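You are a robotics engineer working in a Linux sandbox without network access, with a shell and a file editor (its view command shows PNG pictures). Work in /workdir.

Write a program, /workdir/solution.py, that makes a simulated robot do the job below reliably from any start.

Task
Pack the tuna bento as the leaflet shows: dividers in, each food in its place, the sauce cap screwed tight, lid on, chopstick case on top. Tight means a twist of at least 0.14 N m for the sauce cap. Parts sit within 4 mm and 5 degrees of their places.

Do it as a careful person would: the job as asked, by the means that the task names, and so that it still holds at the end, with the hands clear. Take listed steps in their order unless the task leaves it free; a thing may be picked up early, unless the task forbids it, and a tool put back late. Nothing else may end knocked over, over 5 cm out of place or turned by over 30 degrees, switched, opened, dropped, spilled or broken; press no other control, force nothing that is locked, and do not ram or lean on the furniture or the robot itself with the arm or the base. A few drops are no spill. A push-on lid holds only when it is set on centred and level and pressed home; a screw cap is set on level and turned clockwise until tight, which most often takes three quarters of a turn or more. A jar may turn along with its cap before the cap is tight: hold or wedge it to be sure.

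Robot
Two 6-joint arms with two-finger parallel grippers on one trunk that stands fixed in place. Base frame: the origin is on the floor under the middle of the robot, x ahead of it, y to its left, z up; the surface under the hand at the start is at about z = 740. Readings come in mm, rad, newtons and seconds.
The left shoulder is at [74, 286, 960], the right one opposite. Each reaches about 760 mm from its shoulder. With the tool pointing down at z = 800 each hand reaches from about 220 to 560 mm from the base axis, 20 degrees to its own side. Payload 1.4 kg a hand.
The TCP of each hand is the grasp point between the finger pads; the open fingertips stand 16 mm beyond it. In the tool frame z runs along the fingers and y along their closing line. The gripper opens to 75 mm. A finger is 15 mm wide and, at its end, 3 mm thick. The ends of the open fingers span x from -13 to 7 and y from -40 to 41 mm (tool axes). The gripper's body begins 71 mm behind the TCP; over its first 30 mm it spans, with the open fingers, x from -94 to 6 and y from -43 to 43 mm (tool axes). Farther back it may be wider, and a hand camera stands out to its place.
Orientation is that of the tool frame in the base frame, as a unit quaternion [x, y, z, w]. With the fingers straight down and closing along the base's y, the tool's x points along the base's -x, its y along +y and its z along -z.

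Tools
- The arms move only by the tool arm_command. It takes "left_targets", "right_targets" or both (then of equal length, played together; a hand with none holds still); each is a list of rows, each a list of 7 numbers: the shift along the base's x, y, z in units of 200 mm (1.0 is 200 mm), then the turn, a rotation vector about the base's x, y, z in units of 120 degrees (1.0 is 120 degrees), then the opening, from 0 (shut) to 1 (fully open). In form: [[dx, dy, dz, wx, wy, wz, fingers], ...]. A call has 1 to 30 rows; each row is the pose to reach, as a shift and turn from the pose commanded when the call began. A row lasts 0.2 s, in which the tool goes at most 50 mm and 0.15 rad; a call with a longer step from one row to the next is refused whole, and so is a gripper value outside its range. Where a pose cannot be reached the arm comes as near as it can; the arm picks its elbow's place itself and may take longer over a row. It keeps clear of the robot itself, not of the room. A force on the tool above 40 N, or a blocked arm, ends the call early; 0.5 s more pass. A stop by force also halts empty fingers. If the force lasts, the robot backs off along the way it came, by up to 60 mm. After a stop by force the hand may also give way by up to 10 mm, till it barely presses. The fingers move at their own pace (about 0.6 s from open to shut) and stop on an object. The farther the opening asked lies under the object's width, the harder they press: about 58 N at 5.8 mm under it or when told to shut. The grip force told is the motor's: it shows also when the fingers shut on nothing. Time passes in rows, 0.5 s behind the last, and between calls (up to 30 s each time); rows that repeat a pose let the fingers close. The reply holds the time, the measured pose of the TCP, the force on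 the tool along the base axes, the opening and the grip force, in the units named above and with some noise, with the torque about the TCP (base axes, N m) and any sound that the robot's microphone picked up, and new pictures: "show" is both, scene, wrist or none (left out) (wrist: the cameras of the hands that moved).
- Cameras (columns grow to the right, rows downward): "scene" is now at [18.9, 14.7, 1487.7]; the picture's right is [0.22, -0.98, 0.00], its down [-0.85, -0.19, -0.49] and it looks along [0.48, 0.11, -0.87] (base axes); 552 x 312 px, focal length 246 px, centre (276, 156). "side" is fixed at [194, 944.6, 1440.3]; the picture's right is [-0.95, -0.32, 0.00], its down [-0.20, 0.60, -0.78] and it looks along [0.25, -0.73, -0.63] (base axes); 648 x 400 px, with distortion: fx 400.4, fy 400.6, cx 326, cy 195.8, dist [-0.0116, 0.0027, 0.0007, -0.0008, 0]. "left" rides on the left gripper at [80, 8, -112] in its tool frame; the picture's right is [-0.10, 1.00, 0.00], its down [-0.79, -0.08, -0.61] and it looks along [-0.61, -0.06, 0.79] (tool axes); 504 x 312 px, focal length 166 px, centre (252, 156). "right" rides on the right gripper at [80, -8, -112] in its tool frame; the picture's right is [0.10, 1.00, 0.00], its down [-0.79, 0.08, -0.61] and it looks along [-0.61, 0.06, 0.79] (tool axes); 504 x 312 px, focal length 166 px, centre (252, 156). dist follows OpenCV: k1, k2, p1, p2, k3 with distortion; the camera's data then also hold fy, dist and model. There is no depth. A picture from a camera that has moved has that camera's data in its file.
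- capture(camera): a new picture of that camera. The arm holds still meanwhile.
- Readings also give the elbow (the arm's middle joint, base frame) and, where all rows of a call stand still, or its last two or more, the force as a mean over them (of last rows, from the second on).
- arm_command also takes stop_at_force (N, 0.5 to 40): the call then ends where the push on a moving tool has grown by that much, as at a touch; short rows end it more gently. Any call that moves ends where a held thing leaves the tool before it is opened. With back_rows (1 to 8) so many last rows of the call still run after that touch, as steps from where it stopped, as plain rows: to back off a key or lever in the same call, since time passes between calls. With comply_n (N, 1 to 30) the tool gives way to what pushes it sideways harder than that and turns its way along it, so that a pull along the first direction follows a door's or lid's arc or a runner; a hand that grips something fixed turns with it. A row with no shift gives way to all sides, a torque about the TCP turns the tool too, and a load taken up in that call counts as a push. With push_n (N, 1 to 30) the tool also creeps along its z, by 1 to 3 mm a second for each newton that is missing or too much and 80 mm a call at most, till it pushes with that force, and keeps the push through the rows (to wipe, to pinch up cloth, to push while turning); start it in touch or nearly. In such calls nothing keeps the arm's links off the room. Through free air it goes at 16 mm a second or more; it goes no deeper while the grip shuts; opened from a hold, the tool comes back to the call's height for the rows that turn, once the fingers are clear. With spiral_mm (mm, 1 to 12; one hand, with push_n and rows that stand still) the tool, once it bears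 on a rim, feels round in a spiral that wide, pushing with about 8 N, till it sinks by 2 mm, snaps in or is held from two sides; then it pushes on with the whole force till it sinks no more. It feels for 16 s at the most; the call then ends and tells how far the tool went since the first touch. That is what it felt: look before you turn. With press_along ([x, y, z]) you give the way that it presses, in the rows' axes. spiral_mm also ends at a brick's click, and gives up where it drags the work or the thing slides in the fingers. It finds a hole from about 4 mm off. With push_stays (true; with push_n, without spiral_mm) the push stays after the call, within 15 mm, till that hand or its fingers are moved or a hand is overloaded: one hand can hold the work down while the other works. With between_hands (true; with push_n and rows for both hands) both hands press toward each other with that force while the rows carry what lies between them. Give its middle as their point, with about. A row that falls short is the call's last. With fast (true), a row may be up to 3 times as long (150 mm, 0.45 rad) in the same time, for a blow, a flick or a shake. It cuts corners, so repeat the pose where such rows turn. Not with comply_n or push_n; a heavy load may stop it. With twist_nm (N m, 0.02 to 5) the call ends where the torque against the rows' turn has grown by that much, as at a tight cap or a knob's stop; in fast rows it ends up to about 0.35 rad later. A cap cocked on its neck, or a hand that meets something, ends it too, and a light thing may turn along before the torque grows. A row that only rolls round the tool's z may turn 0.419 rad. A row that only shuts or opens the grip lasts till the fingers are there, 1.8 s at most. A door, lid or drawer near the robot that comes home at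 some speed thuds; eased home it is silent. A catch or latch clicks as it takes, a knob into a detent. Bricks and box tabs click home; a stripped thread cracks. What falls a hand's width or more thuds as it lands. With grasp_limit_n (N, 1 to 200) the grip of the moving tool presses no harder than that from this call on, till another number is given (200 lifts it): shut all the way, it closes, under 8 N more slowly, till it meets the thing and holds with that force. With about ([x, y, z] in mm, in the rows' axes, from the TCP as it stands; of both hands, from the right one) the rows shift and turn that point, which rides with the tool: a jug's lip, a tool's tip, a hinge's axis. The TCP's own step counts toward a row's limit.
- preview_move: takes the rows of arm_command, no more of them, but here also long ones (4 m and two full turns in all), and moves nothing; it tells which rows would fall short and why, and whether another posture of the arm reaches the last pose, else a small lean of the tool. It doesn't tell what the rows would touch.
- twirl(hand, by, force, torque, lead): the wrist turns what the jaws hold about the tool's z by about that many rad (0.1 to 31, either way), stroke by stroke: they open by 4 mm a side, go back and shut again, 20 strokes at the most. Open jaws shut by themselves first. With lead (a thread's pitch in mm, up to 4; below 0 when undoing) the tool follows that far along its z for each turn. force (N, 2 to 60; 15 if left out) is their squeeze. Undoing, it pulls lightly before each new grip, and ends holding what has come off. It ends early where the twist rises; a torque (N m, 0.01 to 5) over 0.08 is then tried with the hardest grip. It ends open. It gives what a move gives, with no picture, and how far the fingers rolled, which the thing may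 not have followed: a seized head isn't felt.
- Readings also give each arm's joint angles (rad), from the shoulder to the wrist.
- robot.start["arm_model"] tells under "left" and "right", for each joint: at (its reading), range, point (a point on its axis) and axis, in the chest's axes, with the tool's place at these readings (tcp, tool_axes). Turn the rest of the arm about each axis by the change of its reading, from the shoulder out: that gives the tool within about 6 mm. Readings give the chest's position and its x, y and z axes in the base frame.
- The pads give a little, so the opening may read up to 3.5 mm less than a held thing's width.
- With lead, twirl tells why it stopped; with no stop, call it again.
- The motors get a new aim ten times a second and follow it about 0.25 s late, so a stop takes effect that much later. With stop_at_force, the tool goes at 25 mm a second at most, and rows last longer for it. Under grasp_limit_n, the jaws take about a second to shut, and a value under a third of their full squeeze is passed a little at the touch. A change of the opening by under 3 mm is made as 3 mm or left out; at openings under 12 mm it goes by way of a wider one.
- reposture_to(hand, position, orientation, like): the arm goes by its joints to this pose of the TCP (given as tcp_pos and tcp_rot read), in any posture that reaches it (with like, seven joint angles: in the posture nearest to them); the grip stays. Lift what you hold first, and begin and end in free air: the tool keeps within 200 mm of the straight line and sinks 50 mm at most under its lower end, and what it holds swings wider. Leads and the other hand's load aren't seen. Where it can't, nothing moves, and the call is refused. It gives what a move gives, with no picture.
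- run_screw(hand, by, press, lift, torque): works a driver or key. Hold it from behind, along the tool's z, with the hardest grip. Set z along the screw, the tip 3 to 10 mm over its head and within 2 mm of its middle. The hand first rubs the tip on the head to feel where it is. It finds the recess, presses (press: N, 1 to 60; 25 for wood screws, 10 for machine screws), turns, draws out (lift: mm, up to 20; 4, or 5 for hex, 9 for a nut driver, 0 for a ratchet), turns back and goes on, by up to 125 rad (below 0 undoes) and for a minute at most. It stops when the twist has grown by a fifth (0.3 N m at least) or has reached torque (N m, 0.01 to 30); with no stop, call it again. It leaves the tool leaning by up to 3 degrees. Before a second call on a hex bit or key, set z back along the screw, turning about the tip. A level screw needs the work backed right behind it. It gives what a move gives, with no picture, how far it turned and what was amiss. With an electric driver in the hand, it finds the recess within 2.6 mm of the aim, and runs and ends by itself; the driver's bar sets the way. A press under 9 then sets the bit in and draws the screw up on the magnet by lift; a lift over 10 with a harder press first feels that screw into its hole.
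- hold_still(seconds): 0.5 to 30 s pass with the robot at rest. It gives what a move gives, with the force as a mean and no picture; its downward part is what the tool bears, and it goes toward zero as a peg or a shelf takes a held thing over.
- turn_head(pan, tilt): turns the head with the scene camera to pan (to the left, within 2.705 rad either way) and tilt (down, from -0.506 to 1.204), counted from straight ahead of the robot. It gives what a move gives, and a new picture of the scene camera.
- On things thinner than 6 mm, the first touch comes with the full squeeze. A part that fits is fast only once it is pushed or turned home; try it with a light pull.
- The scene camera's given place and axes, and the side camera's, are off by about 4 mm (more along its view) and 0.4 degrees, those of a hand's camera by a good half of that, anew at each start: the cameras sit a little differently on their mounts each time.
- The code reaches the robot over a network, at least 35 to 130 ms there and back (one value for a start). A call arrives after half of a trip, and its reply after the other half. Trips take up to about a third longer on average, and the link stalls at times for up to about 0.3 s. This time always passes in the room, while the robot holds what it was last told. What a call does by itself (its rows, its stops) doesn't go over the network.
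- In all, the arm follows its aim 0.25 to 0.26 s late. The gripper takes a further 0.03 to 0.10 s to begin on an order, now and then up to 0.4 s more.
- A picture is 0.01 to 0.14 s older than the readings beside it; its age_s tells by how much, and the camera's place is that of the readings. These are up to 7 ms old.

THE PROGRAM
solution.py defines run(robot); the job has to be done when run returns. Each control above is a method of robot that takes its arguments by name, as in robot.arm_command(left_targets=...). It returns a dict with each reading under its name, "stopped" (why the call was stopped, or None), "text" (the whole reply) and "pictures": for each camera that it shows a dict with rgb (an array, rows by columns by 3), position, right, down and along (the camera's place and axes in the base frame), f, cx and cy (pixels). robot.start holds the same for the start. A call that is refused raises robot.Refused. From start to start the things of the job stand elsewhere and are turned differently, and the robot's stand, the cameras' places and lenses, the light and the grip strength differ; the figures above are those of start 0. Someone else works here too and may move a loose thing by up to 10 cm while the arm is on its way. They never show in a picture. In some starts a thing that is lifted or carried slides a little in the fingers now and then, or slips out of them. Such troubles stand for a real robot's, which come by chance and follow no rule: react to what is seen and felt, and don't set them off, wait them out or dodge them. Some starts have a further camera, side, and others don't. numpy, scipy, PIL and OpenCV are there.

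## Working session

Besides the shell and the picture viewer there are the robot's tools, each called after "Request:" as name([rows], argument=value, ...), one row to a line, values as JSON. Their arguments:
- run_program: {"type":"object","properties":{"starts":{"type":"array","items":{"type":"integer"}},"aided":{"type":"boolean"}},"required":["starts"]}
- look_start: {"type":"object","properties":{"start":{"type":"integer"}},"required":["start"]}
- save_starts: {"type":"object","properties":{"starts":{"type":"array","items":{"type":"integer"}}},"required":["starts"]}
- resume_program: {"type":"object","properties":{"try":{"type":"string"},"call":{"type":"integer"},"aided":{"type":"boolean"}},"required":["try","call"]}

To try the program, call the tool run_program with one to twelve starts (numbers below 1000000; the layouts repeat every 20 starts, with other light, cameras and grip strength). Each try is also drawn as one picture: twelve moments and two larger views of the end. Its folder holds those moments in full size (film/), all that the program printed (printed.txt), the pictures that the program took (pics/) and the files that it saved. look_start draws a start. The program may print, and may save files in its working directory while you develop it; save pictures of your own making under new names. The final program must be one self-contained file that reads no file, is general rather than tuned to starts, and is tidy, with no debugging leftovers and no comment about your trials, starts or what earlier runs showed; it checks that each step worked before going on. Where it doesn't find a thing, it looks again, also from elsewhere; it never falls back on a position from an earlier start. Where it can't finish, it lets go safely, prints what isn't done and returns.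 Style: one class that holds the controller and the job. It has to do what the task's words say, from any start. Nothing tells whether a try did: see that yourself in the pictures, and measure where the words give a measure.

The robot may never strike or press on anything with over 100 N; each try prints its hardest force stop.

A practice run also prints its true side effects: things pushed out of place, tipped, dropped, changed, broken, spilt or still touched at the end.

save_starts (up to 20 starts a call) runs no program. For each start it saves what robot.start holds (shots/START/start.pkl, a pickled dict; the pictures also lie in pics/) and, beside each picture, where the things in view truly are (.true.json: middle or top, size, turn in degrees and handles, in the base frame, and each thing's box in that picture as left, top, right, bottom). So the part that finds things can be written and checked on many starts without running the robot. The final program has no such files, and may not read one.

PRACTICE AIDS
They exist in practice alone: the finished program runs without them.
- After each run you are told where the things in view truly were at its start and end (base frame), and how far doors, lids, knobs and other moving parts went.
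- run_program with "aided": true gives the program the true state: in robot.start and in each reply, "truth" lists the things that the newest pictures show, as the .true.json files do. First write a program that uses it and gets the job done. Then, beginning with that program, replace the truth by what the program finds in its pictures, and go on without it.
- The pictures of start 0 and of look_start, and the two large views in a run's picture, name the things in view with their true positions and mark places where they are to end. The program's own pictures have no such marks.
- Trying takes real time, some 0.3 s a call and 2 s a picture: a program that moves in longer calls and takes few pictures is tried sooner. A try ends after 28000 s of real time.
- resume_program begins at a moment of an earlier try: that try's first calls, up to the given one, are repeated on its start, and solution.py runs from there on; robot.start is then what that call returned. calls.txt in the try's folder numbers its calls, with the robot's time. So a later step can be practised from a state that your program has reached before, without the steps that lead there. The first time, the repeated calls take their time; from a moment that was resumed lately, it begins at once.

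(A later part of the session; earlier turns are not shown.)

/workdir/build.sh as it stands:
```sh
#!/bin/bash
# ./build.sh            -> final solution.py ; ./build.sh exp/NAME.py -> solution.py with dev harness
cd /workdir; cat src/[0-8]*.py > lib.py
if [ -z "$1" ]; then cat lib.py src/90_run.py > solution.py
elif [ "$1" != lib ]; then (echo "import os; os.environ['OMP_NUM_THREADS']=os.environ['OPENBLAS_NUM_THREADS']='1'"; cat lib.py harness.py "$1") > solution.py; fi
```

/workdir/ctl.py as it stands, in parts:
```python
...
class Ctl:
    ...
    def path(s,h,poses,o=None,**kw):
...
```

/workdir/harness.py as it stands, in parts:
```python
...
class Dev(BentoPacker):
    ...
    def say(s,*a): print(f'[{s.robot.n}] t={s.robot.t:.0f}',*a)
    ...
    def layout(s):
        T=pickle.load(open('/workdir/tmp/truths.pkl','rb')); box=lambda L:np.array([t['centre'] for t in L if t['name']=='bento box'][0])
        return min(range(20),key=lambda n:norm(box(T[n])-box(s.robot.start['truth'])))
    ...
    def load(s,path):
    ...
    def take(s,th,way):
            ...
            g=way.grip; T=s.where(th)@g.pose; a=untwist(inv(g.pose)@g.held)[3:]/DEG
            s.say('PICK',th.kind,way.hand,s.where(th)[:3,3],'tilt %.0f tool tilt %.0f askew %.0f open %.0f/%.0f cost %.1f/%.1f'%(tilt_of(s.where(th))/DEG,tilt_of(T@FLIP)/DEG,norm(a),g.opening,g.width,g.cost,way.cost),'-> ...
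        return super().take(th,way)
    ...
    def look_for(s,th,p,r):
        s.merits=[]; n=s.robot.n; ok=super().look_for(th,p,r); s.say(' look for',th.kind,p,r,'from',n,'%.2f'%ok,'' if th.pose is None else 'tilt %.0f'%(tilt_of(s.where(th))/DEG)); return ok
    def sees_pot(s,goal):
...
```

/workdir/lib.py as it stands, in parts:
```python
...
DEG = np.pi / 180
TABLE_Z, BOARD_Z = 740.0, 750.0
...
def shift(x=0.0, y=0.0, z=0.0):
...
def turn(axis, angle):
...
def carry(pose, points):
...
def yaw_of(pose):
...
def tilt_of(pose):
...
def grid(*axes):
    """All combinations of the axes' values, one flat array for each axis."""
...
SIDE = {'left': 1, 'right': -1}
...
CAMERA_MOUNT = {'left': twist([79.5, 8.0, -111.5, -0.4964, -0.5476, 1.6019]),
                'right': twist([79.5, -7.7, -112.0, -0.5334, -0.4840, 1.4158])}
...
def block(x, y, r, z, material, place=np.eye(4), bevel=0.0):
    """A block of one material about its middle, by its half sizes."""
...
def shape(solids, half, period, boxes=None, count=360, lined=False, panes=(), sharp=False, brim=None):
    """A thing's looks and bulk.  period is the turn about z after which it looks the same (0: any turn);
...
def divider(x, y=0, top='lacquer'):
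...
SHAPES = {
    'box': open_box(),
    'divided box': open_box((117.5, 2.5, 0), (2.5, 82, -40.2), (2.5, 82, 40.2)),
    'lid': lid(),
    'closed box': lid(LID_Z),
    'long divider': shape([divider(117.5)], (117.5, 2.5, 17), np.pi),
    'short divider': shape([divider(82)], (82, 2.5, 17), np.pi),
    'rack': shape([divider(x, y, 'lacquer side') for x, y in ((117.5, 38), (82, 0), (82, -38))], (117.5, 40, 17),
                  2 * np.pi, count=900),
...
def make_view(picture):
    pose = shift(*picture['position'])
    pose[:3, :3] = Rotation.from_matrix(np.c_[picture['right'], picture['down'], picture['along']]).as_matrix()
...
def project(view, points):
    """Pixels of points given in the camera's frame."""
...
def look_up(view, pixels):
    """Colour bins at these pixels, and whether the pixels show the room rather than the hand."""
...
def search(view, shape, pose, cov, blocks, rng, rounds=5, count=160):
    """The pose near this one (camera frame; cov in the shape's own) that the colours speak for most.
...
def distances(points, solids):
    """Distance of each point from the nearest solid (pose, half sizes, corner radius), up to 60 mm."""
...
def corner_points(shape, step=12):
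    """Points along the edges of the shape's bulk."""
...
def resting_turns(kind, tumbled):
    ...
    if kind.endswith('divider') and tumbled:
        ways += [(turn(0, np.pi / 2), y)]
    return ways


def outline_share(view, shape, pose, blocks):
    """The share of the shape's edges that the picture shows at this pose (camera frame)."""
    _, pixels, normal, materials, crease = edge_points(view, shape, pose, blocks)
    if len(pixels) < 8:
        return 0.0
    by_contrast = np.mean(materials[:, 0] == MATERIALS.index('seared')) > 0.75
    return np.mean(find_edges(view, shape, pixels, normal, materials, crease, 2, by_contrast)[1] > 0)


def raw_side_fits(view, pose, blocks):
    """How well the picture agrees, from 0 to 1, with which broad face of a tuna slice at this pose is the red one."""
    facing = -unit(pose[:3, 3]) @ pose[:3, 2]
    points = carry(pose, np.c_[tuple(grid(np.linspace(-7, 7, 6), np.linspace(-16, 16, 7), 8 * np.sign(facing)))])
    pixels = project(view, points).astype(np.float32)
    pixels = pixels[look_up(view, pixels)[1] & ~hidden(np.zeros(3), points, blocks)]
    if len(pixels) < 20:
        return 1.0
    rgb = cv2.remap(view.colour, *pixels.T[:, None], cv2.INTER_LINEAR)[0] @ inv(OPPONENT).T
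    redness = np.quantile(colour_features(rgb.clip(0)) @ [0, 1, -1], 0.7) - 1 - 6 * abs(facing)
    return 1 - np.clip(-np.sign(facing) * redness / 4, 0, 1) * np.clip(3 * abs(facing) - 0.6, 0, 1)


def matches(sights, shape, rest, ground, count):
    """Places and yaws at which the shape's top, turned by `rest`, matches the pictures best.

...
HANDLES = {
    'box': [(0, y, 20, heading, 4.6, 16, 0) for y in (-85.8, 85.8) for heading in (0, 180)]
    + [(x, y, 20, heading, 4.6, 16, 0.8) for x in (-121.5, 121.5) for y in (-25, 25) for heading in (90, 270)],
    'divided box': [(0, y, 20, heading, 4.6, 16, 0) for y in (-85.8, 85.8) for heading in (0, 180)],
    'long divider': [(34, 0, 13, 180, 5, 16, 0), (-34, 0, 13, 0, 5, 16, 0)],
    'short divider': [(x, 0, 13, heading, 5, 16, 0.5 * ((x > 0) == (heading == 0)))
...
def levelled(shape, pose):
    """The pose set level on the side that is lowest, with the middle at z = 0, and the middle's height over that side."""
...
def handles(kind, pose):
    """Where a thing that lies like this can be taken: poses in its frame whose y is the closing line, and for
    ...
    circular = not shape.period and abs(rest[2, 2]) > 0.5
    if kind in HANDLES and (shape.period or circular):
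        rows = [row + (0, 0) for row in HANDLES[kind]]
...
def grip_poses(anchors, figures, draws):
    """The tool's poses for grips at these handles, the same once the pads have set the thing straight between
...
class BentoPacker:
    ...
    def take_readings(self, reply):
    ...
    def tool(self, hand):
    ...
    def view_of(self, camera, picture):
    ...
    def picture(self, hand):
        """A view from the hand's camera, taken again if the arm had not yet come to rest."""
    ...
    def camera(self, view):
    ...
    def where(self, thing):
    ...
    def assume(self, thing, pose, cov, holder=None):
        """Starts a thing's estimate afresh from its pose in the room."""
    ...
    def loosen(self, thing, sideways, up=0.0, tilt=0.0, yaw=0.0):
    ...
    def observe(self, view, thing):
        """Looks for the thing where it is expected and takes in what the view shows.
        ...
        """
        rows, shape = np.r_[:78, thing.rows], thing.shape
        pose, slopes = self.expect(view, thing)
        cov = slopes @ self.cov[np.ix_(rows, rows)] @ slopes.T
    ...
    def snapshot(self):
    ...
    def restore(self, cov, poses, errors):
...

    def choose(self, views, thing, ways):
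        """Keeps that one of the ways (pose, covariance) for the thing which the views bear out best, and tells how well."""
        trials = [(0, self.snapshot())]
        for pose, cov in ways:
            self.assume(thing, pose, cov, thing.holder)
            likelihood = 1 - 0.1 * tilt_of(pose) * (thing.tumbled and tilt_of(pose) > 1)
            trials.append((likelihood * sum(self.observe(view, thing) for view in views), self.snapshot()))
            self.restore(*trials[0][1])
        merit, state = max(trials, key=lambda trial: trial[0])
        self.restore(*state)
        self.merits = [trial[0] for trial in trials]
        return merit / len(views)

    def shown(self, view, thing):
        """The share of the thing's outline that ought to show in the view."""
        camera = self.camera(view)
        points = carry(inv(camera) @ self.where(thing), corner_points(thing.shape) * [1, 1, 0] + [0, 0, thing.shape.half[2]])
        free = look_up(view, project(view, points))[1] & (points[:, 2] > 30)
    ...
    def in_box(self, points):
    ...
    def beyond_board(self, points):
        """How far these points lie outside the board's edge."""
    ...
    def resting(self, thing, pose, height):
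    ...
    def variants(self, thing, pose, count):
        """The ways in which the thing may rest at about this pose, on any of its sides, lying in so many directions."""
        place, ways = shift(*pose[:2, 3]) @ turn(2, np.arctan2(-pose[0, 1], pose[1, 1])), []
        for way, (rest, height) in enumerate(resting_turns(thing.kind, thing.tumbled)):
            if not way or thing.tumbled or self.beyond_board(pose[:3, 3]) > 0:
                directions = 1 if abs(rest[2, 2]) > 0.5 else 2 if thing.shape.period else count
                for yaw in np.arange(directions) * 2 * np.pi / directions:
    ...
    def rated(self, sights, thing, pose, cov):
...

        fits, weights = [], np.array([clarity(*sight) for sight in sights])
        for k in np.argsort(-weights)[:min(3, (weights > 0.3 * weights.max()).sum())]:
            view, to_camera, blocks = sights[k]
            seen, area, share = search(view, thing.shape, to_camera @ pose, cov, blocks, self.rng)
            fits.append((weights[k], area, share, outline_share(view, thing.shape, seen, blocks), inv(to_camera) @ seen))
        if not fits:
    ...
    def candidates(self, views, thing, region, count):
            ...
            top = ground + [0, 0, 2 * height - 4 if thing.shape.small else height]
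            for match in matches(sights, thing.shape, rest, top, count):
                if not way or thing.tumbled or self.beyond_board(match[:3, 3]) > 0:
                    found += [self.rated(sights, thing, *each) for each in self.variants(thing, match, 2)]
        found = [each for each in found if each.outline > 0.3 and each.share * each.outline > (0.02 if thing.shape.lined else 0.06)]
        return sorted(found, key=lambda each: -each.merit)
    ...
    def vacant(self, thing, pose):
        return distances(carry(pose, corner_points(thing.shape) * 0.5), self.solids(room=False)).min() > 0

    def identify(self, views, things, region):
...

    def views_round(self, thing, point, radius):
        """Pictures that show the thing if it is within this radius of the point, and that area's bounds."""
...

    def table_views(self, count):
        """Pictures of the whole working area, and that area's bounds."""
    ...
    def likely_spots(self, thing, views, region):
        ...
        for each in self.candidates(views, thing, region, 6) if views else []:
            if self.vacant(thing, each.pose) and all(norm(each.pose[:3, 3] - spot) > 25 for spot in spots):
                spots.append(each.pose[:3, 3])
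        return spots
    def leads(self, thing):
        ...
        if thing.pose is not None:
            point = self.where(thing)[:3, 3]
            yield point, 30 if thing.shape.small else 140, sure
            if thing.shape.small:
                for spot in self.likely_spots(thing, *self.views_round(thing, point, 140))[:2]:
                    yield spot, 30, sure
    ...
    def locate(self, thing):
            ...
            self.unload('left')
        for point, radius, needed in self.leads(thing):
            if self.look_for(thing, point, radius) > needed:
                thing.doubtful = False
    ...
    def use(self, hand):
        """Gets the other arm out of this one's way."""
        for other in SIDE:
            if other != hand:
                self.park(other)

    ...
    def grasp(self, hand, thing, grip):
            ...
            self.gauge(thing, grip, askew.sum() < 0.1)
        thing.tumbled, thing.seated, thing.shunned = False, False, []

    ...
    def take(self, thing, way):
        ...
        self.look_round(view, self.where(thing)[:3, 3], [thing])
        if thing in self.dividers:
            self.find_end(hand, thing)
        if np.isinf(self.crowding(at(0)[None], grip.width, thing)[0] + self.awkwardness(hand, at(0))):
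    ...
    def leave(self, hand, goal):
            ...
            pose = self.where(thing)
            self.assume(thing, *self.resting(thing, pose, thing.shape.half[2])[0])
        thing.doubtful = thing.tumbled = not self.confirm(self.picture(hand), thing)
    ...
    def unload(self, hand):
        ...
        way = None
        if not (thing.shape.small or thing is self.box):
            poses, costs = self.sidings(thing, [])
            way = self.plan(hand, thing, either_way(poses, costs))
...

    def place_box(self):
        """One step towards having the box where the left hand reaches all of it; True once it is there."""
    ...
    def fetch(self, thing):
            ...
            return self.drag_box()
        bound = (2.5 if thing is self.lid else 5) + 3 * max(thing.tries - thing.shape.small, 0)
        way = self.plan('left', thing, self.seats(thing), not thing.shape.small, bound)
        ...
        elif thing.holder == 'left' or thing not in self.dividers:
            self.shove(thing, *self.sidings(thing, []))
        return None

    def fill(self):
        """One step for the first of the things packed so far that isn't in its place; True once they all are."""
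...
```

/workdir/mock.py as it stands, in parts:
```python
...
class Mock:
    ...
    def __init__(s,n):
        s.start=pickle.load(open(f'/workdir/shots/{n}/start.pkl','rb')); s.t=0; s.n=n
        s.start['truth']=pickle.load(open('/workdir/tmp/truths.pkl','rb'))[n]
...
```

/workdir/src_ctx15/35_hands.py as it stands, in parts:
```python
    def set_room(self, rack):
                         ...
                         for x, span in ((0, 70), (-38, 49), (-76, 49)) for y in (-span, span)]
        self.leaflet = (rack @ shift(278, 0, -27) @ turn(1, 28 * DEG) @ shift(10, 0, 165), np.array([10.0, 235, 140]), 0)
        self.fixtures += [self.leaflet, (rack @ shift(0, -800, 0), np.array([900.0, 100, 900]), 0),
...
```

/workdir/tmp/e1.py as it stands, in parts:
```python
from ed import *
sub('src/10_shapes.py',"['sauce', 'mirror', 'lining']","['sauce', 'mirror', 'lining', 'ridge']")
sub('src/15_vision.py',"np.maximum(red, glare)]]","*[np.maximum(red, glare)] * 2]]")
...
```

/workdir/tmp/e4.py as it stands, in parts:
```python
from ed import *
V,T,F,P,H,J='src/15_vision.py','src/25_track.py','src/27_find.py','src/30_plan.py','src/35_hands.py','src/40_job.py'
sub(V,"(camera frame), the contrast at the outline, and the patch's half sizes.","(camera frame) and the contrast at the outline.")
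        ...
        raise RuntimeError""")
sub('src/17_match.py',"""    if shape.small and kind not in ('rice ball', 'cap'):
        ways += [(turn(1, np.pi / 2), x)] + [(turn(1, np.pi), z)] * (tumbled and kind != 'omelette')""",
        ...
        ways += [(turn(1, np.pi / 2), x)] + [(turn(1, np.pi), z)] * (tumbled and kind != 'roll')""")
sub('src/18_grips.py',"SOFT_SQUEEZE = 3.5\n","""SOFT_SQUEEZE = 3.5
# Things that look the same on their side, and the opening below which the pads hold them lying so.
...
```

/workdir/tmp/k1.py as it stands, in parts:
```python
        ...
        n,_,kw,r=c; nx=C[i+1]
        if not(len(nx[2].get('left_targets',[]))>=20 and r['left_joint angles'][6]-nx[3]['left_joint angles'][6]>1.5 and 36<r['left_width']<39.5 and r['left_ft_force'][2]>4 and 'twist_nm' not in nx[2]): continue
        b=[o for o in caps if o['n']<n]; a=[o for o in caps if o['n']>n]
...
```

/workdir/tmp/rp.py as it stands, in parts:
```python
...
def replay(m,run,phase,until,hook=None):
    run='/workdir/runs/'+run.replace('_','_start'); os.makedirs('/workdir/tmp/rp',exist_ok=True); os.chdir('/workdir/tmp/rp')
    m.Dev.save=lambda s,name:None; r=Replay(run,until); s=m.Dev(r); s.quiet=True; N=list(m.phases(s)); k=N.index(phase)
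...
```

```bash
cd /workdir && rm -rf src_ctx16 && cp -r src src_ctx16 && cat tmp/ed.py && cat > tmp/e16.py <<'E'
import sys; sys.path.insert(0,'tmp')
from ed import *
sub('src/10_shapes.py',"""    'rack': shape(""","""    **{f'fallen {size} divider': shape([block(x, 17, 0, 2.5, 'lacquer', turn(0, np.pi / 2))], (x, 2.5, 17), np.pi,
                                       sharp=True) for size, x in (('long', 117.5), ('short', 82))},
    'rack': shape(""")
sub('src/17_match.py',"""        ways += [(turn(0, np.pi / 2), y)]
    return ways
""","""        ways += [(turn(0, np.pi / 2), y)]
    return ways


def fallen(kind, pose):
    return kind.endswith('divider') and tilt_of(pose) > 0.8


def looks(kind, pose):
    \"\"\"A divider that has fallen over shows a red side instead of mirroring the board.\"\"\"
    return SHAPES['fallen ' + kind if fallen(kind, pose) else kind]


def leaning(shape):
    \"\"\"The further covariance of a thing that has been dropped, and may lean on anything.\"\"\"
    turns = np.minimum(8 / np.sqrt(shape.half @ shape.half - shape.half**2), 0.35) * [1, 1, shape.period > 0]
    return np.diag(np.square([5, 5, 5, *turns]))


def slots_fit(view, kind, pose):
    \"\"\"How much better a divider's slots show where this pose has them than along its other edge.\"\"\"
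    slots, edge = ([-40.2, 40.2], 1) if kind == 'long divider' else ([0], -1)
    side, slot, off, x, z = grid([edge, -edge], slots, np.arange(-5, 6), [-8, 0, 8], [5, 8, 11])
    pixels = project(view, carry(pose, np.c_[slot + off + x, 0 * x, side * z])).astype(np.float32)
    colour = cv2.remap(view.colour, *pixels.T[:, None], cv2.INTER_LINEAR).reshape(2, -1, 11, 3, 3, 3).mean(4)
    steps = norm(np.diff(colour, axis=3), axis=4).min(3).max(2)
    return (steps[0] - steps[1]) @ look_up(view, pixels)[1].reshape(2, len(slots), -1).all((0, 2))
""")
sub('src/25_track.py',"rows, shape = np.r_[:78, thing.rows], thing.shape\n        pose, slopes","rows, shape = np.r_[:78, thing.rows], looks(thing.kind, self.where(thing))\n        pose, slopes")
between('src/25_track.py',"    def choose(","    def shown(",'''    def choose(self, views, thing, ways):
        """Keeps that one of the ways (pose, covariance) for the thing which the views bear out best, and tells how well.
        If none of them suits a dropped thing, it may lean on something."""
        trials = [(0, self.snapshot())]
        strays = [(pose, cov + leaning(thing.shape)) for pose, cov in ways if thing.tumbled and thing.holder is None]
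        for odds, some in ((1, ways), (0.75, strays)):
            for pose, cov in some * bool(max(trial[0] for trial in trials) < 0.5 * odds):
                self.assume(thing, pose, cov, thing.holder)
                likelihood = odds - 0.1 * tilt_of(pose) * (thing.tumbled and tilt_of(pose) > 1)
                trials.append((likelihood * np.mean([self.observe(view, thing) for view in views]), self.snapshot()))
                self.restore(*trials[0][1])
        merit, state = max(trials, key=lambda trial: trial[0])
        self.restore(*state)
        self.merits = [trial[0] for trial in trials]
        return merit

''')
F='src/27_find.py'
sub(F,"""        place, ways = shift(*pose[:2, 3]) @ turn(2, np.arctan2(-pose[0, 1], pose[1, 1])), []
""","""        heading = np.arctan2(-pose[0, 1], pose[1, 1]) if thing.shape.small else yaw_of(pose)
        place, ways = shift(*pose[:2, 3]) @ turn(2, heading), []
""")
sub(F,"directions = 1 if abs(rest[2, 2]) > 0.5 else","directions = 1 if abs(rest[2, 0]) < 0.5 else")
sub(F,"""        fits, weights = [], np.array([clarity(*sight) for sight in sights])
""","""        fits, weights, shape = [], np.array([clarity(*sight) for sight in sights]), looks(thing.kind, pose)
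""")
sub(F,"search(view, thing.shape, to_camera @ pose, cov,","search(view, shape, to_camera @ pose, cov,")
sub(F,"outline_share(view, thing.shape, seen, blocks)","outline_share(view, shape, seen, blocks)")
sub(F,"""            for match in matches(sights, thing.shape, rest, top, count):
                if not way or thing.tumbled or self.beyond_board(match[:3, 3]) > 0:
                    found += [self.rated(sights, thing, *each) for each in self.variants(thing, match, 2)]
""","""            for match in matches(sights, looks(thing.kind, rest), rest, top, count):
                if not way or thing.tumbled or self.beyond_board(match[:3, 3]) > 0:
                    ways = self.variants(thing, match, 2)
                    ways += [(pose, cov + leaning(thing.shape)) for pose, cov in ways
                             if thing.tumbled and not thing.shape.small]
                    found += [self.rated(sights, thing, *each) for each in ways]
""")
between(F,"    def views_round(","    def table_views(",'''    def views_round(self, thing, pose, radius):
        """Pictures that show the thing if it is within this radius of the pose, and that area's bounds."""
        point, count = pose[:3, 3], 2 + (radius > 50)
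        extent, low = (radius, 800) if thing.shape.small else (radius + 100, 890)
        spots = np.c_[tuple(grid(*(np.linspace(-0.7, 0.7, 4) * extent + point[k] for k in (0, 1)), [BOARD_Z + 25]))]
        if thing in self.dividers and radius < 50:
            spots, low, count = carry(pose @ shift(z=5), corner_points(thing.shape, 60)), 825, 3
        views = self.look_over(self.nearer_hand(point), spots, (low, low + 60 + radius / 2), count)
        return views, np.r_[point[:2] - radius, point[:2] + radius]

    def look_for(self, thing, pose, radius):
        """Looks for the thing within this radius of the pose, and tells how well the pictures bear it out."""
        views, region = self.views_round(thing, pose, radius)
        ways = self.variants(thing, thing.pose, 1) if thing is self.box and thing.pose is not None else []
        if views and not self.identify(views, [thing], region):
            ways += self.variants(thing, self.where(thing), 12)
            ways += [(self.where(thing), leaning(thing.shape) / 4)] * (thing.tumbled and thing in self.dividers)
        self.examined = thing
        merit = self.choose(views, thing, ways) if views else 0
        if merit and fallen(thing.kind, self.where(thing)):
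            pose = self.where(thing)
            if sum(slots_fit(view, thing.kind, inv(self.camera(view)) @ pose) for view in views) < 0:
                self.assume(thing, pose @ turn(0, np.pi), leaning(thing.shape) / 25, thing.holder)
        return merit

''')
sub(F,"""all(norm(each.pose[:3, 3] - spot) > 25 for spot in spots):
                spots.append(each.pose[:3, 3])""","""all(norm((each.pose - spot)[:3, 3]) > 25 for spot in spots):
                spots.append(each.pose)""")
sub(F,"""            point = self.where(thing)[:3, 3]
            yield point, 30 if thing.shape.small else 140, sure
            if thing.shape.small:
                for spot in self.likely_spots(thing, *self.views_round(thing, point, 140))[:2]:""","""            pose, slight = self.where(thing), thing.shape.small or thing in self.dividers
            yield pose, 30 if slight else 140, sure
            if slight:
                for spot in self.likely_spots(thing, *self.views_round(thing, pose, 140))[:2]:""")
sub(F,"""        for point, radius, needed in self.leads(thing):
            if self.look_for(thing, point, radius) > needed:""","""        for pose, radius, needed in self.leads(thing):
            if self.look_for(thing, pose, radius) > needed:""")
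sub('harness.py',"s.say(' look for',th.kind,p,r,","s.say(' look for',th.kind,p[:3,3],r,")
sub('src/18_grips.py',"""    if kind in HANDLES and (shape.period or circular):""","""    if fallen(kind, pose):
        rest = inv(pose) @ shift(*pose[:3, 3]) @ turn(2, yaw_of(pose))
        rows = [(x, 0, x * pose[2, 0] - 17 * abs(pose[2, 2]), 180 * (x < 0), 34 * abs(pose[2, 1]), 1, 0, 0, 0)
                for x in (-75, -62, -25, 25, 62, 75)]
    elif kind in HANDLES and (shape.period or circular):""")
sub('src/30_plan.py','''        """Gets the other arm out of this one's way."""
        for other in SIDE:
            if other != hand:
''','''        """Gets the other arm out of this one's way, unless it is handing a divider over."""
        for other in SIDE:
            if other != hand and not (other == 'right' and self.held(other) in self.dividers):
''')
H='src/35_hands.py'
sub(H,"thing.tumbled, thing.seated, thing.shunned = False, False, []","thing.tumbled, thing.doubtful, thing.seated, thing.shunned = False, False, False, []")
sub(H,"        if thing in self.dividers:\n            self.find_end","        if thing in self.dividers and not fallen(thing.kind, self.where(thing)):\n            self.find_end")
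sub(H,"self.resting(thing, pose, thing.shape.half[2])[0])","self.resting(thing, pose, levelled(thing.shape, pose)[1])[0])")
J='src/40_job.py'
sub(J,"if not (thing.shape.small or thing is self.box):\n            poses, costs = self.sidings","if not (thing.shape.small or thing is self.box or hand == 'right' or fallen(thing.kind, self.where(thing))):\n            poses, costs = self.sidings")
sub(J,"""    def place_box(self):""",'''    def raise_fallen(self, divider):
        """A fallen divider can only be taken by its edges.  The right hand does that and hands it over, once the left
        one has brought it within its reach."""
        pose = self.where(divider)
        if divider.holder != 'right':
            way = self.plan('right', divider, lambda grip: (pose[None], 0), bound=3 + 3 * divider.tries)
            if way is None:
                divider.tries += 1
                poses, costs = self.sidings(divider, [])
                costs = 3 * costs + (norm(poses[:, :2, 3] - [60, -300], axis=1) - 470).clip(0) / 15
                return self.shove(divider, poses @ shift(z=-14.5) @ turn(0, np.pi / 2 * np.sign(pose[2, 1])), costs)
            self.pick(divider, way)
        return self.hand_over(divider)

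    def hand_over(self, divider):
        """The right hand holds the divider out upright, and the left one takes it from above by its other half."""
        anchors, figures = handles(divider.kind, np.eye(4))
        pose = min(grip_poses(anchors, figures, np.zeros((len(anchors), 5)))[0],
                   key=lambda pose: (pose @ CAMERA_MOUNT['left'])[0, 3] * inv(divider.pose)[0, 3])
        x, y, yaw = grid(np.arange(300, 481, 30), np.arange(-120, 121, 30), np.arange(36) * np.pi / 18)
        spots = shift(x, y, BOARD_Z + 135) @ turn(2, yaw)
        costs = sum(self.awkwardness('left', shift(z=up) @ spots @ pose) for up in (0, 110))
        costs += 2 * self.awkwardness('right', spots @ inv(divider.pose))
        spot = spots[np.argmin(costs + 2 * self.in_box(carry(spots, corner_points(divider.shape, 60))).any(1))]
        self.reach('right', spot @ inv(divider.pose))
        self.reach('left', shift(z=110) @ spot @ pose, 25)
        self.loosen(divider, 2, 2, 0.02, 0.02)
        try:
            self.take(divider, SimpleNamespace(hand='left', grip=SimpleNamespace(pose=pose, held=pose, width=5, opening=25)))
        except RuntimeError:
            self.withdraw('left', 90)
            raise
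        self.fingers('right', 55)
        self.slide('right', self.tool('right') @ shift(z=-90))
        self.arms['left'].lifted = self.tool('left')

    def place_box(self):''')
sub(J,"""        bound = (2.5 if thing is self.lid""","""        if thing in self.dividers and (thing.holder == 'right' or fallen(thing.kind, self.where(thing))):
            return self.raise_fallen(thing)
        bound = (2.5 if thing is self.lid""")
sub(J,"""            self.shove(thing, *self.sidings(thing, []))
        return None""","""            self.shove(thing, *self.sidings(thing, []))
        else:
            thing.doubtful = thing.tumbled = thing.tries > 2
        return None""")
E
python tmp/e16.py && ./build.sh exp/j1.py && grep -n "def yaw_of" -A3 lib.py; grep -n "def grid" -A4 lib.py; grep -n "JOINT_LOW\b.*=\|JOINT_HIGH =" lib.py | head -3
```

```text
import os; os.chdir('/workdir')
def sub(path, old, new):
    s=open(path).read(); assert old in s, (path, old[:60]); open(path,'w').write(s.replace(old,new,1))
def between(path, a, b, new):
    s=open(path).read(); i=s.index(a); j=s.index(b,i) if b else len(s); open(path,'w').write(s[:i]+new+s[j:])
59:def yaw_of(pose):
60-    return np.arctan2(pose[..., 1, 0] - pose[..., 0, 1], pose[..., 0, 0] + pose[..., 1, 1])
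61-
62-
71:def grid(*axes):
72-    """All combinations of the axes' values, one flat array for each axis."""
73-    return [values.ravel() for values in np.meshgrid(*axes, indexing='ij')]
74-
75-
79:JOINT_LOW = np.array([-2.0, -1.3, 0.45, -1.47, -1.4, -1.99])
80:JOINT_HIGH = np.array([2.0, 1.9, 2.9, 1.49, 1.4, 1.99])
1597:        return self.follow(hand, np.clip(path, JOINT_LOW, JOINT_HIGH), rest=rest, **options)
```

```bash
cd /workdir && grep -c "hand_over\|def leaning" lib.py && cat > tmp/d2.py <<'E'
"""d2.py RUN_S:STATE:FROM:kind:n1,n2,n3 -> look_for on recorded views"""
import sys,time; sys.path.insert(0,'/workdir/tmp')
from rp import *
m=module(); os.makedirs('/workdir/tmp/rp',exist_ok=True); os.chdir('/workdir/tmp/rp')
for a in sys.argv[1:]:
    run,state,first,kind,ns,at=a.split(':'); run='/workdir/runs/'+run.replace('_','_start'); r=Replay(run,9999); s=m.Dev(r); s.quiet=True
    s.load(f'{run}/{state}.state'); ns=[int(n) for n in ns.split(',')]; at=np.array([float(v) for v in at.split(',')]); V=[]
    th=min([t for t in s.things if t.kind.startswith(kind)],key=lambda t:np.linalg.norm(s.where(t)[:2,3]-at)); th.tumbled=th.doubtful=True
    for n in range(int(first),max(ns)+1):
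        if n not in r.calls: continue
        s.robot.n=n
        if 'left_joint angles' in r.calls[n][3] and n not in r.files: s.take_readings(r.calls[n][3])
        if n in r.files and n>=ns[0]-8:
            v=s.view_of(*r.picture(n)); s.take_bearings(v)
            if n in ns: V.append(v)
    s.views_round=lambda t,p,rad:(V,np.r_[at-rad,at+rad]); s.say=lambda *a:None; t0=time.time()
    ok=s.look_for(th,s.where(th),30); P=s.where(th) if th.pose is not None else np.eye(4)
    print(a,'merit %.2f'%ok,P[:3,3].round(0),'yaw %.0f tilt %.0f'%(m.yaw_of(P)/m.DEG,m.tilt_of(P)/m.DEG),'top',P[:3,2].round(2),np.round(s.merits,2).round(2).tolist(),'%.0fs'%(time.time()-t0))
    if m.fallen(th.kind,P): print('  slots',[round(float(m.slots_fit(v,th.kind,np.linalg.inv(s.camera(v))@P))) for v in V])
E
python tmp/d2.py 048_412:dropped:234:short:235,237,239:405,120 048_412:dropped:234:short:241,243,245:405,120 048_387:dropped:157:short:164,166,168:310,220 048_387:dropped:157:short:158,160,162:310,220 047_126:box:143:short:217,219,221:405,138 047_104:omelette:525:rice:596,599:583,-231 047_104:omelette:525:rice:640,642:583,-231 047_104:omelette:525:rice:672,674:583,-231 047_104:omelette:525:rice:631,633:631,261
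```

```text
3
048_412:dropped:234:short:235,237,239:405,120 merit 0.63 [418. 120. 761.] yaw 90 tilt 91 top [ 1.  0. -0.] [0.0, 0.17, 0.48, 0.63] 3s
  slots [79, 43, 101]
048_412:dropped:234:short:241,243,245:405,120 merit 0.60 [421. 118. 761.] yaw 89 tilt 92 top [ 1. -0. -0.] [0.0, 0.1, 0.5, 0.6] 2s
  slots [37, 51, 0]
048_387:dropped:157:short:164,166,168:310,220 merit 0.42 [306. 220. 772.] yaw 89 tilt 5 top [-0.1  0.1  1. ] [0.0, 0.32, 0.0, 0.42] 2s
048_387:dropped:157:short:158,160,162:310,220 merit 0.32 [307. 223. 767.] yaw 88 tilt 0 top [0. 0. 1.] [0.0, 0.32, 0.12, 0.32, 0.25, 0.1, 0.22] 2s
[221] t=0  see long divider  FAILED -1.00 0.04
[221] t=0  see short divider  FAILED -0.91 0.04
047_126:box:143:short:217,219,221:405,138 merit 0.52 [428. 132. 753.] yaw 87 tilt 90 top [-1.   0.1  0. ] [0.0, 0.36, 0.52, 0.44] 2s
  slots [0, 0, 4]
047_104:omelette:525:rice:596,599:583,-231 merit 0.39 [ 580. -231.  763.] yaw 91 tilt 45 top [0.7 0.  0.7] [0.0, 0.0, 0.12, 0.37, 0.39] 1s
047_104:omelette:525:rice:640,642:583,-231 merit 0.38 [ 580. -231.  763.] yaw 90 tilt 45 top [ 0.7 -0.   0.7] [0.0, 0.0, 0.0, 0.38, 0.38] 1s
047_104:omelette:525:rice:672,674:583,-231 merit 0.40 [ 580. -232.  763.] yaw 90 tilt 45 top [0.7 0.  0.7] [0.0, 0.0, 0.0, 0.4, 0.4] 1s
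047_104:omelette:525:rice:631,633:631,261 merit 0.37 [660. 269. 754.] yaw -100 tilt 0 top [-0.  0.  1.] [0.0, 0.37, 0.26] 0s
```

```bash
cd /workdir && python - <<'E'
import sys; sys.path.insert(0,'tmp')
from ed import *
sub('tmp/d2.py',"th.tumbled=th.doubtful=True\n","th.tumbled=th.doubtful=True\n    if state=='box': [s.forget(t) for t in s.dividers if t is not th]\n")
sub('src/27_find.py',"""        return distances(carry(pose, corner_points(thing.shape) * 0.5), self.solids(room=False)).min() > 0
""","""        depth, across, _ = carry(inv(self.leaflet[0]), pose[:3, 3]) if self.leaflet else (-99, 0, 0)
        free = distances(carry(pose, corner_points(thing.shape) * 0.5), self.solids(room=False)).min() > 0
        return free and (depth < -12 or abs(across) > 225)
""")
E
./build.sh exp/j1.py; python tmp/d2.py 047_126:box:143:short:217,219,221:405,138 047_126:box:143:short:221,247,249:405,138 047_104:omelette:525:rice:631,633:631,261; python tmp/v4.py -k1.07 047_126:217 047_126:219 047_126:221; grep -n "def carry" -A4 lib.py
```

```text
51:def carry(pose, points):
52-    return points @ np.swapaxes(pose[..., :3, :3], -1, -2) + pose[..., None, :3, 3]
53-
54-
55-def unit(vectors):Traceback (most recent call last):
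  File "/workdir/tmp/d2.py", line 18, in <module>
    ok=s.look_for(th,s.where(th),30); P=s.where(th) if th.pose is not None else np.eye(4)
  File "/workdir/solution.py", line 2751, in look_for
    s.merits=[]; n=s.robot.n; ok=super().look_for(th,p,r); s.say(' look for',th.kind,p[:3,3],r,'from',n,'%.2f'%ok,'' if th.pose is None else 'tilt %.0f'%(tilt_of(s.where(th))/DEG)); return ok
                                 ~~~~~~~~~~~~~~~~^^^^^^^^
  File "/workdir/solution.py", line 1425, in look_for
    if views and not self.identify(views, [thing], region):
                     ~~~~~~~~~~~~~^^^^^^^^^^^^^^^^^^^^^^^^
  File "/workdir/solution.py", line 1364, in identify
    if thing is not None and self.vacant(thing, each.pose):
                             ~~~~~~~~~~~^^^^^^^^^^^^^^^^^^
  File "/workdir/solution.py", line 1350, in vacant
    depth, across, _ = carry(inv(self.leaflet[0]), pose[:3, 3]) if self.leaflet else (-99, 0, 0)
    ^^^^^^^^^^^^^^^^
ValueError: not enough values to unpack (expected 3, got 1)
```

```bash
cd /workdir && python - <<'E'
import sys; sys.path.insert(0,'tmp')
from ed import *
sub('src/27_find.py',"carry(inv(self.leaflet[0]), pose[:3, 3]) if","(inv(self.leaflet[0]) @ pose)[:3, 3] if")
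E
./build.sh exp/j1.py; python tmp/d2.py 047_126:box:143:short:217,219,221:405,138 047_126:box:143:short:221,247,249:405,138 047_104:omelette:525:rice:631,633:631,261; python tmp/v4.py -k1.07 047_126:217 047_126:219 047_126:221
```

```text
047_126:box:143:short:217,219,221:405,138 merit 0.44 [415. 125. 773.] yaw 88 tilt 8 top [-0.1  0.   1. ] [0.0, 0.36, 0.25, 0.44] 2s
047_126:box:143:short:221,247,249:405,138 merit 0.15 [419. 118. 767.] yaw 87 tilt 0 top [-0.  0.  1.] [0.0, 0.15, 0.1, 0.14, 0.09, 0.06, 0.07] 2s
047_104:omelette:525:rice:631,633:631,261 merit 0.37 [660. 269. 754.] yaw -100 tilt 0 top [-0.  0.  1.] [0.0, 0.37, 0.26] 0s
```

View /workdir/tmp/a.png

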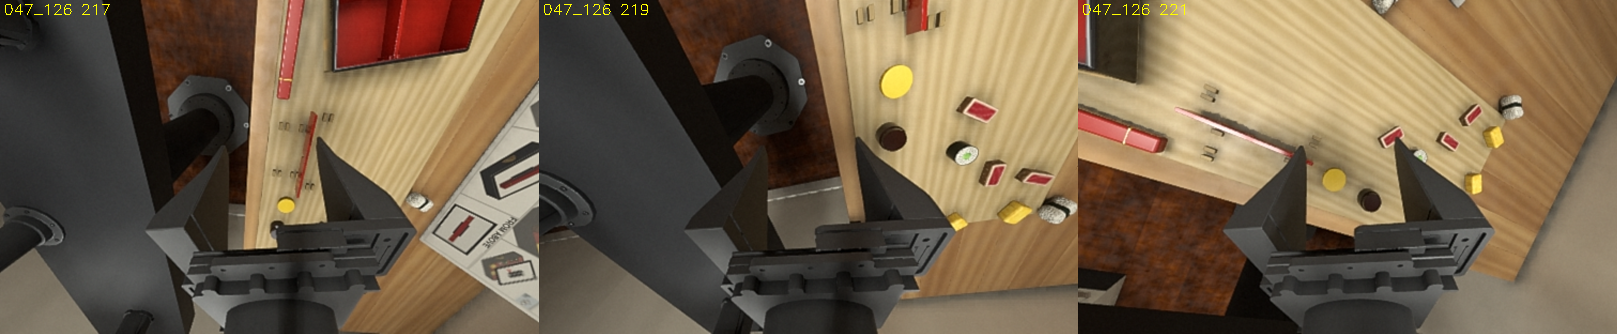

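```bash
cd /workdir && python - <<'E'
import sys; sys.path.insert(0,'tmp')
from rp import *
m=module(); d=pickle.load(open('runs/047_start104/omelette.state','rb')); print(d['leaflet'][0].round(2), d['board'][:3,3])
print((np.linalg.inv(d['leaflet'][0])@[660,269,754,1]))
E
python tmp/v4.py -k1.5 047_104:631 047_104:633; cp tmp/a.png tmp/b.png
```

```text
[[  0.9  -0.    0.5 711.6]
 [  0.    1.    0.   20.1]
 [ -0.5   0.    0.9 881. ]
 [  0.    0.    0.    1. ]] [405.   19.8 745. ]
[  14.2  249.  -136.3    1. ]
```

View /workdir/tmp/b.png

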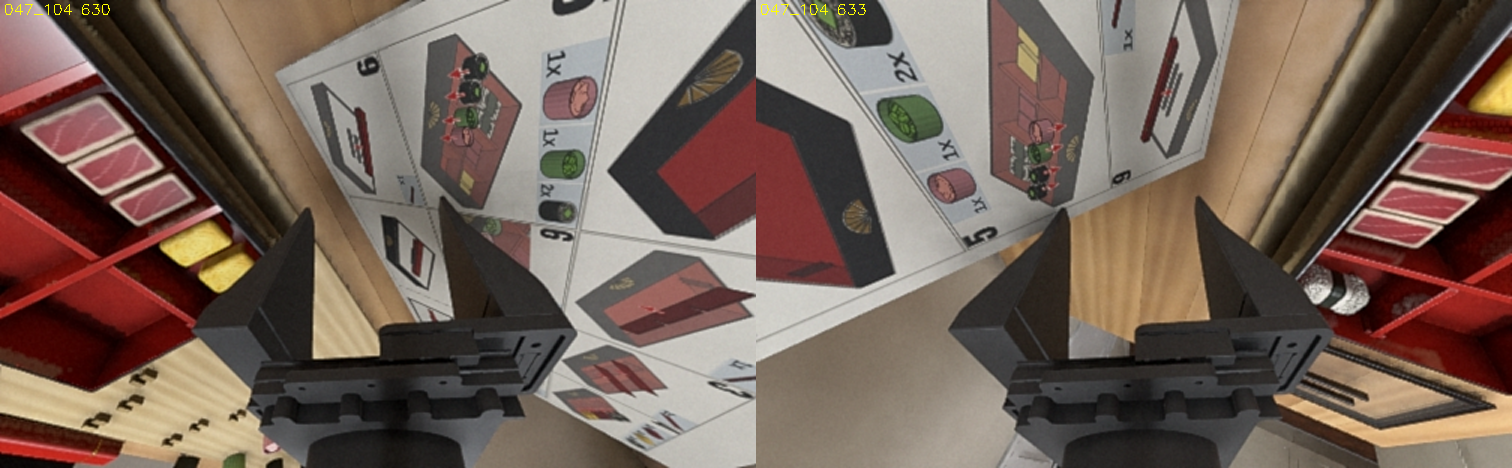

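```bash
cd /workdir && cat > tmp/l1.py <<'E'
import sys,json,pickle,glob,cv2,numpy as np; sys.path.insert(0,'/workdir')
import lib as m
T=pickle.load(open('tmp/truths.pkl','rb')); ims=[]
for n in map(int,sys.argv[1:]):
    d=pickle.load(open(f'shots/{n}/start.pkl','rb')); t=[t for t in T[n] if t['name']=='long divider'][0]
    rack=m.shift(*t['centre'])@m.turn(2,(t['yaw']+90)*m.DEG); p=d['pictures']['scene']; L=rack@m.shift(278,0,-27)@m.turn(1,28*m.DEG)
    y,z=np.meshgrid(np.arange(400,-400,-2.),np.arange(330,-40,-2.)); P=m.carry(L,np.stack([0*y,y,z],-1))-p['position']
    u=P@p['right']/(P@p['along'])*p['f']+p['cx']; v=P@p['down']/(P@p['along'])*p['f']+p['cy']
    im=cv2.remap(np.ascontiguousarray(p['rgb'][...,::-1]),u.astype(np.float32),v.astype(np.float32),cv2.INTER_CUBIC)
    cv2.rectangle(im,(200-117,12),(200+117,165),(0,255,0),1); cv2.putText(im,str(n),(3,14),0,.5,(0,255,255),1); ims.append(im)
cv2.imwrite('tmp/a.png',np.vstack([np.hstack(ims[j:j+4]) for j in range(0,len(ims),4)]))
E
python tmp/l1.py $(seq 0 19)
```

```text
(no output)
```

View /workdir/tmp/a.png

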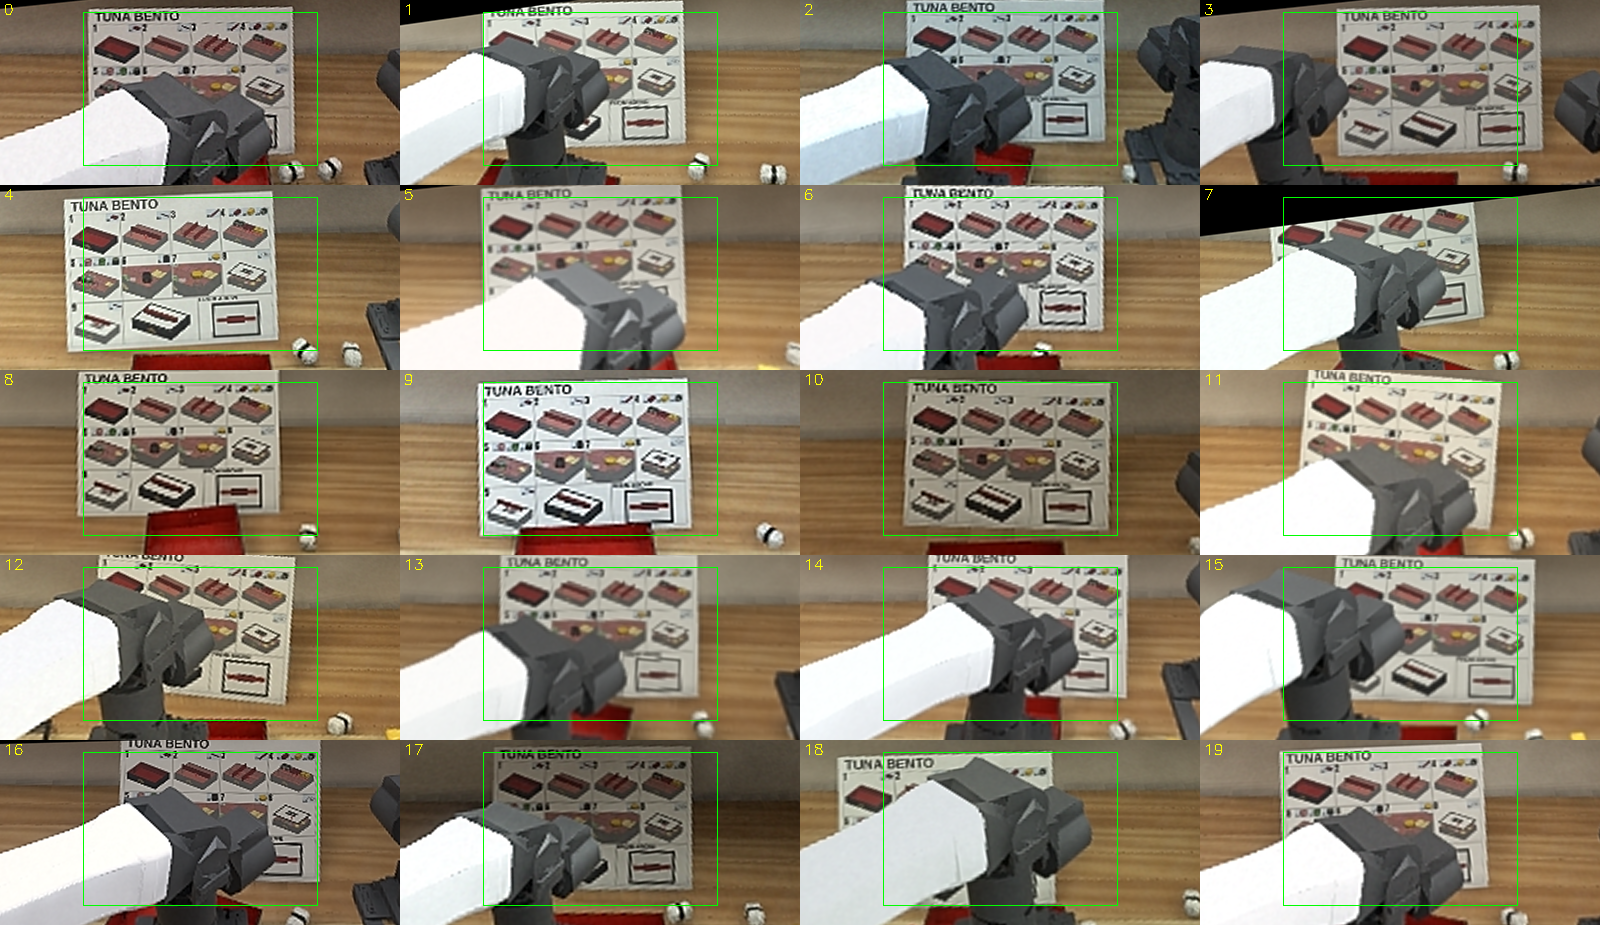

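```bash
cd /workdir && python - <<'E'
import sys; sys.path.insert(0,'tmp')
from ed import *
sub('src/35_hands.py',"self.leaflet = (rack @ shift(278, 0, -27) @ turn(1, 28 * DEG) @ shift(10, 0, 165), np.array([10.0, 235, 140]), 0)","self.leaflet = (rack @ shift(278, 50, -27) @ turn(1, 28 * DEG) @ shift(10, 0, 165), np.array([10.0, 285, 140]), 0)")
sub('src/27_find.py',"abs(across) > 225)","abs(across) > 275)")
E
cat mock.py | cut -c1-200 | head -70
```

```text
"""kinematic mock: python mock.py START...  (runs solution.py with vision stubbed)"""
import os,sys,pickle,json,time; os.environ['OMP_NUM_THREADS']=os.environ['OPENBLAS_NUM_THREADS']='1'
sys.path.insert(0,'/workdir'); os.makedirs('/workdir/tmp/mock',exist_ok=True); os.chdir('/workdir/tmp/mock')
import solution as S; from solution import *
class Mock:
    class Refused(Exception): pass
    def __init__(s,n):
        s.start=pickle.load(open(f'/workdir/shots/{n}/start.pkl','rb')); s.t=0; s.n=n
        s.start['truth']=pickle.load(open('/workdir/tmp/truths.pkl','rb'))[n]
        p=S.BentoPacker(SimpleNamespace(start=s.start)); s.cmd={h:a.q.copy() for h,a in p.arms.items()}; s.q={h:q.copy() for h,q in s.cmd.items()}; s.w={h:75. for h in SIDE}; s.want=0
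    def reply(s):
        r=dict(t=s.t,stopped=None,pictures={},text='')
        for h,q in s.q.items():
            k=SIDE[h]; r[h+'_joint angles']=[-k*q[0],q[1],0,q[2],q[3],k*q[4]+np.pi/2,k*q[5]]; r[h+'_tcp_pos']=forward(h,q)[:3,3]; r[h+'_width']=s.w[h]; r[h+'_ft_force']=[0,0,0]; r[h+'_grip_force']=0; 
        return r
    def reposture_to(s,hand,position,orientation):
        T=shift(*position); T[:3,:3]=Rotation.from_quat(orientation).as_matrix(); s.cmd[hand]=inverse(hand,T); s.t+=.8; return s.reply()
    def arm_command(s,**kw):
        for h in SIDE:
            rows=np.array(kw.get(h+'_targets',[]))
            if len(rows):
                T0=forward(h,s.cmd[h]); prev=T0; s.t+=.2*len(rows)+.6
                for r in rows:
                    T=twist(np.r_[0,0,0,r[3:6]*120*DEG])@T0; T[:3,3]=T0[:3,3]+r[:3]*200; d=untwist(inv(prev)@T); prev=T
                    assert norm(d[:3])<=50 and norm(d[3:])<=.15,d
                    q=s.cmd[h]=inverse(h,T); q=q+JOINT_SINK; lag=friction_lag(h,q); s.q[h]=np.clip(s.q[h],q-lag,q+lag)
                    assert joint_margin(q)>-.03,('out of reach',h,q)
                s.w[h]=r[6]*75 or s.want
        return s.reply()
    def capture(s,camera): s.t+=.3; return dict(pictures={camera:None})
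    def turn_head(s,**k): return s.reply()
    def twirl(s,**k): return s.reply()
    def hold_still(s,**k): return s.reply()
S.MOCK=True
S.Dev.view_of=lambda s,c,p:SimpleNamespace(hand=c,q=s.arms[c].q,slack=s.arms[c].slack,n=0)
S.Dev.observe=lambda s,v,t,*a,**k:True
S.Dev.shown=lambda s,v,t:0
S.centre_on=lambda v,sh,p:(p,1); S.swivel=lambda v,p:0
def look_for(s,thing,*a): thing.doubtful=False; return True
S.Dev.look_for=look_for
_f=S.Dev.face_fan
S.Dev.face_fan=lambda s:True
S.lengthwise=lambda *a:0
S.Dev.hold_pot=lambda s:True
_p=S.Dev.pack
def pack(s,kind):
    if kind==os.environ.get('PUSH'): s.box.pose=shift(85,-35)@s.box.pose@turn(2,.65)
    _p(s,kind)
S.Dev.pack=pack
S.Dev.twist_tight=lambda s,t:True
_g=S.Dev.grasp
def grasp(s,hand,thing,grip): s.robot._r.want=27.5 if getattr(thing,'lies',0) and grip.width<40 else min(grip.width,37 if 'closed' in thing.kind else 99); return _g(s,hand,thing,grip)
S.Dev.grasp=grasp
_sp=S.Dev.sees_pot
def sees_pot(s,g): s.nsp=getattr(s,'nsp',0)+1; _sp(s,g); return s.nsp%2==1
S.Dev.sees_pot=sees_pot
def survey(s):
    n=s.robot._r.n; arms=s.arms; s.load(f'/workdir/runs/{"023" if n<10 else "024"}_start{n}/survey.state'); s.arms=arms
    for a in arms.values(): a.margin=15
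    for h in SIDE: s.arms[h].errors[:]=0
    T=s.robot.start['truth']; off=s.dividers[0].pose[:3,3]-[t for t in T if t['name']=='long divider'][0]['centre']; off[2]=0
    for th in s.things[1:3]+s.things[6:]:
        if th.pose is None: th.pose=shift(430,-300,767.8)@turn(1,np.pi/2)
        th.pose=shift(*-off)@th.pose; th.tumbled=False
    keep={id(t):t.pose for t in s.things}; s.from_truth(); s.set_room(s.dividers[0].pose@turn(2,np.pi/2))
    s.cap.pose=shift(*s.cap.pose[:2,3],754.8)
    s.pot.pose=shift(*s.pot.pose[:2,3],767.8 if n in(11,18) else 764.5)@turn(1,np.pi/2*(n in(11,18)))
    for th in s.things[6:17]:
        t=min(s.truth(th.kind),key=lambda t:norm(t['centre']-th.pose[:3,3])); b=s.beyond_board(th.pose[:3,3]); out=unit(s.beyond_board(th.pose[:3,3]+np.eye(3))-b)
        if t['tilt']==90 and th.kind=='rice ball': continue
```

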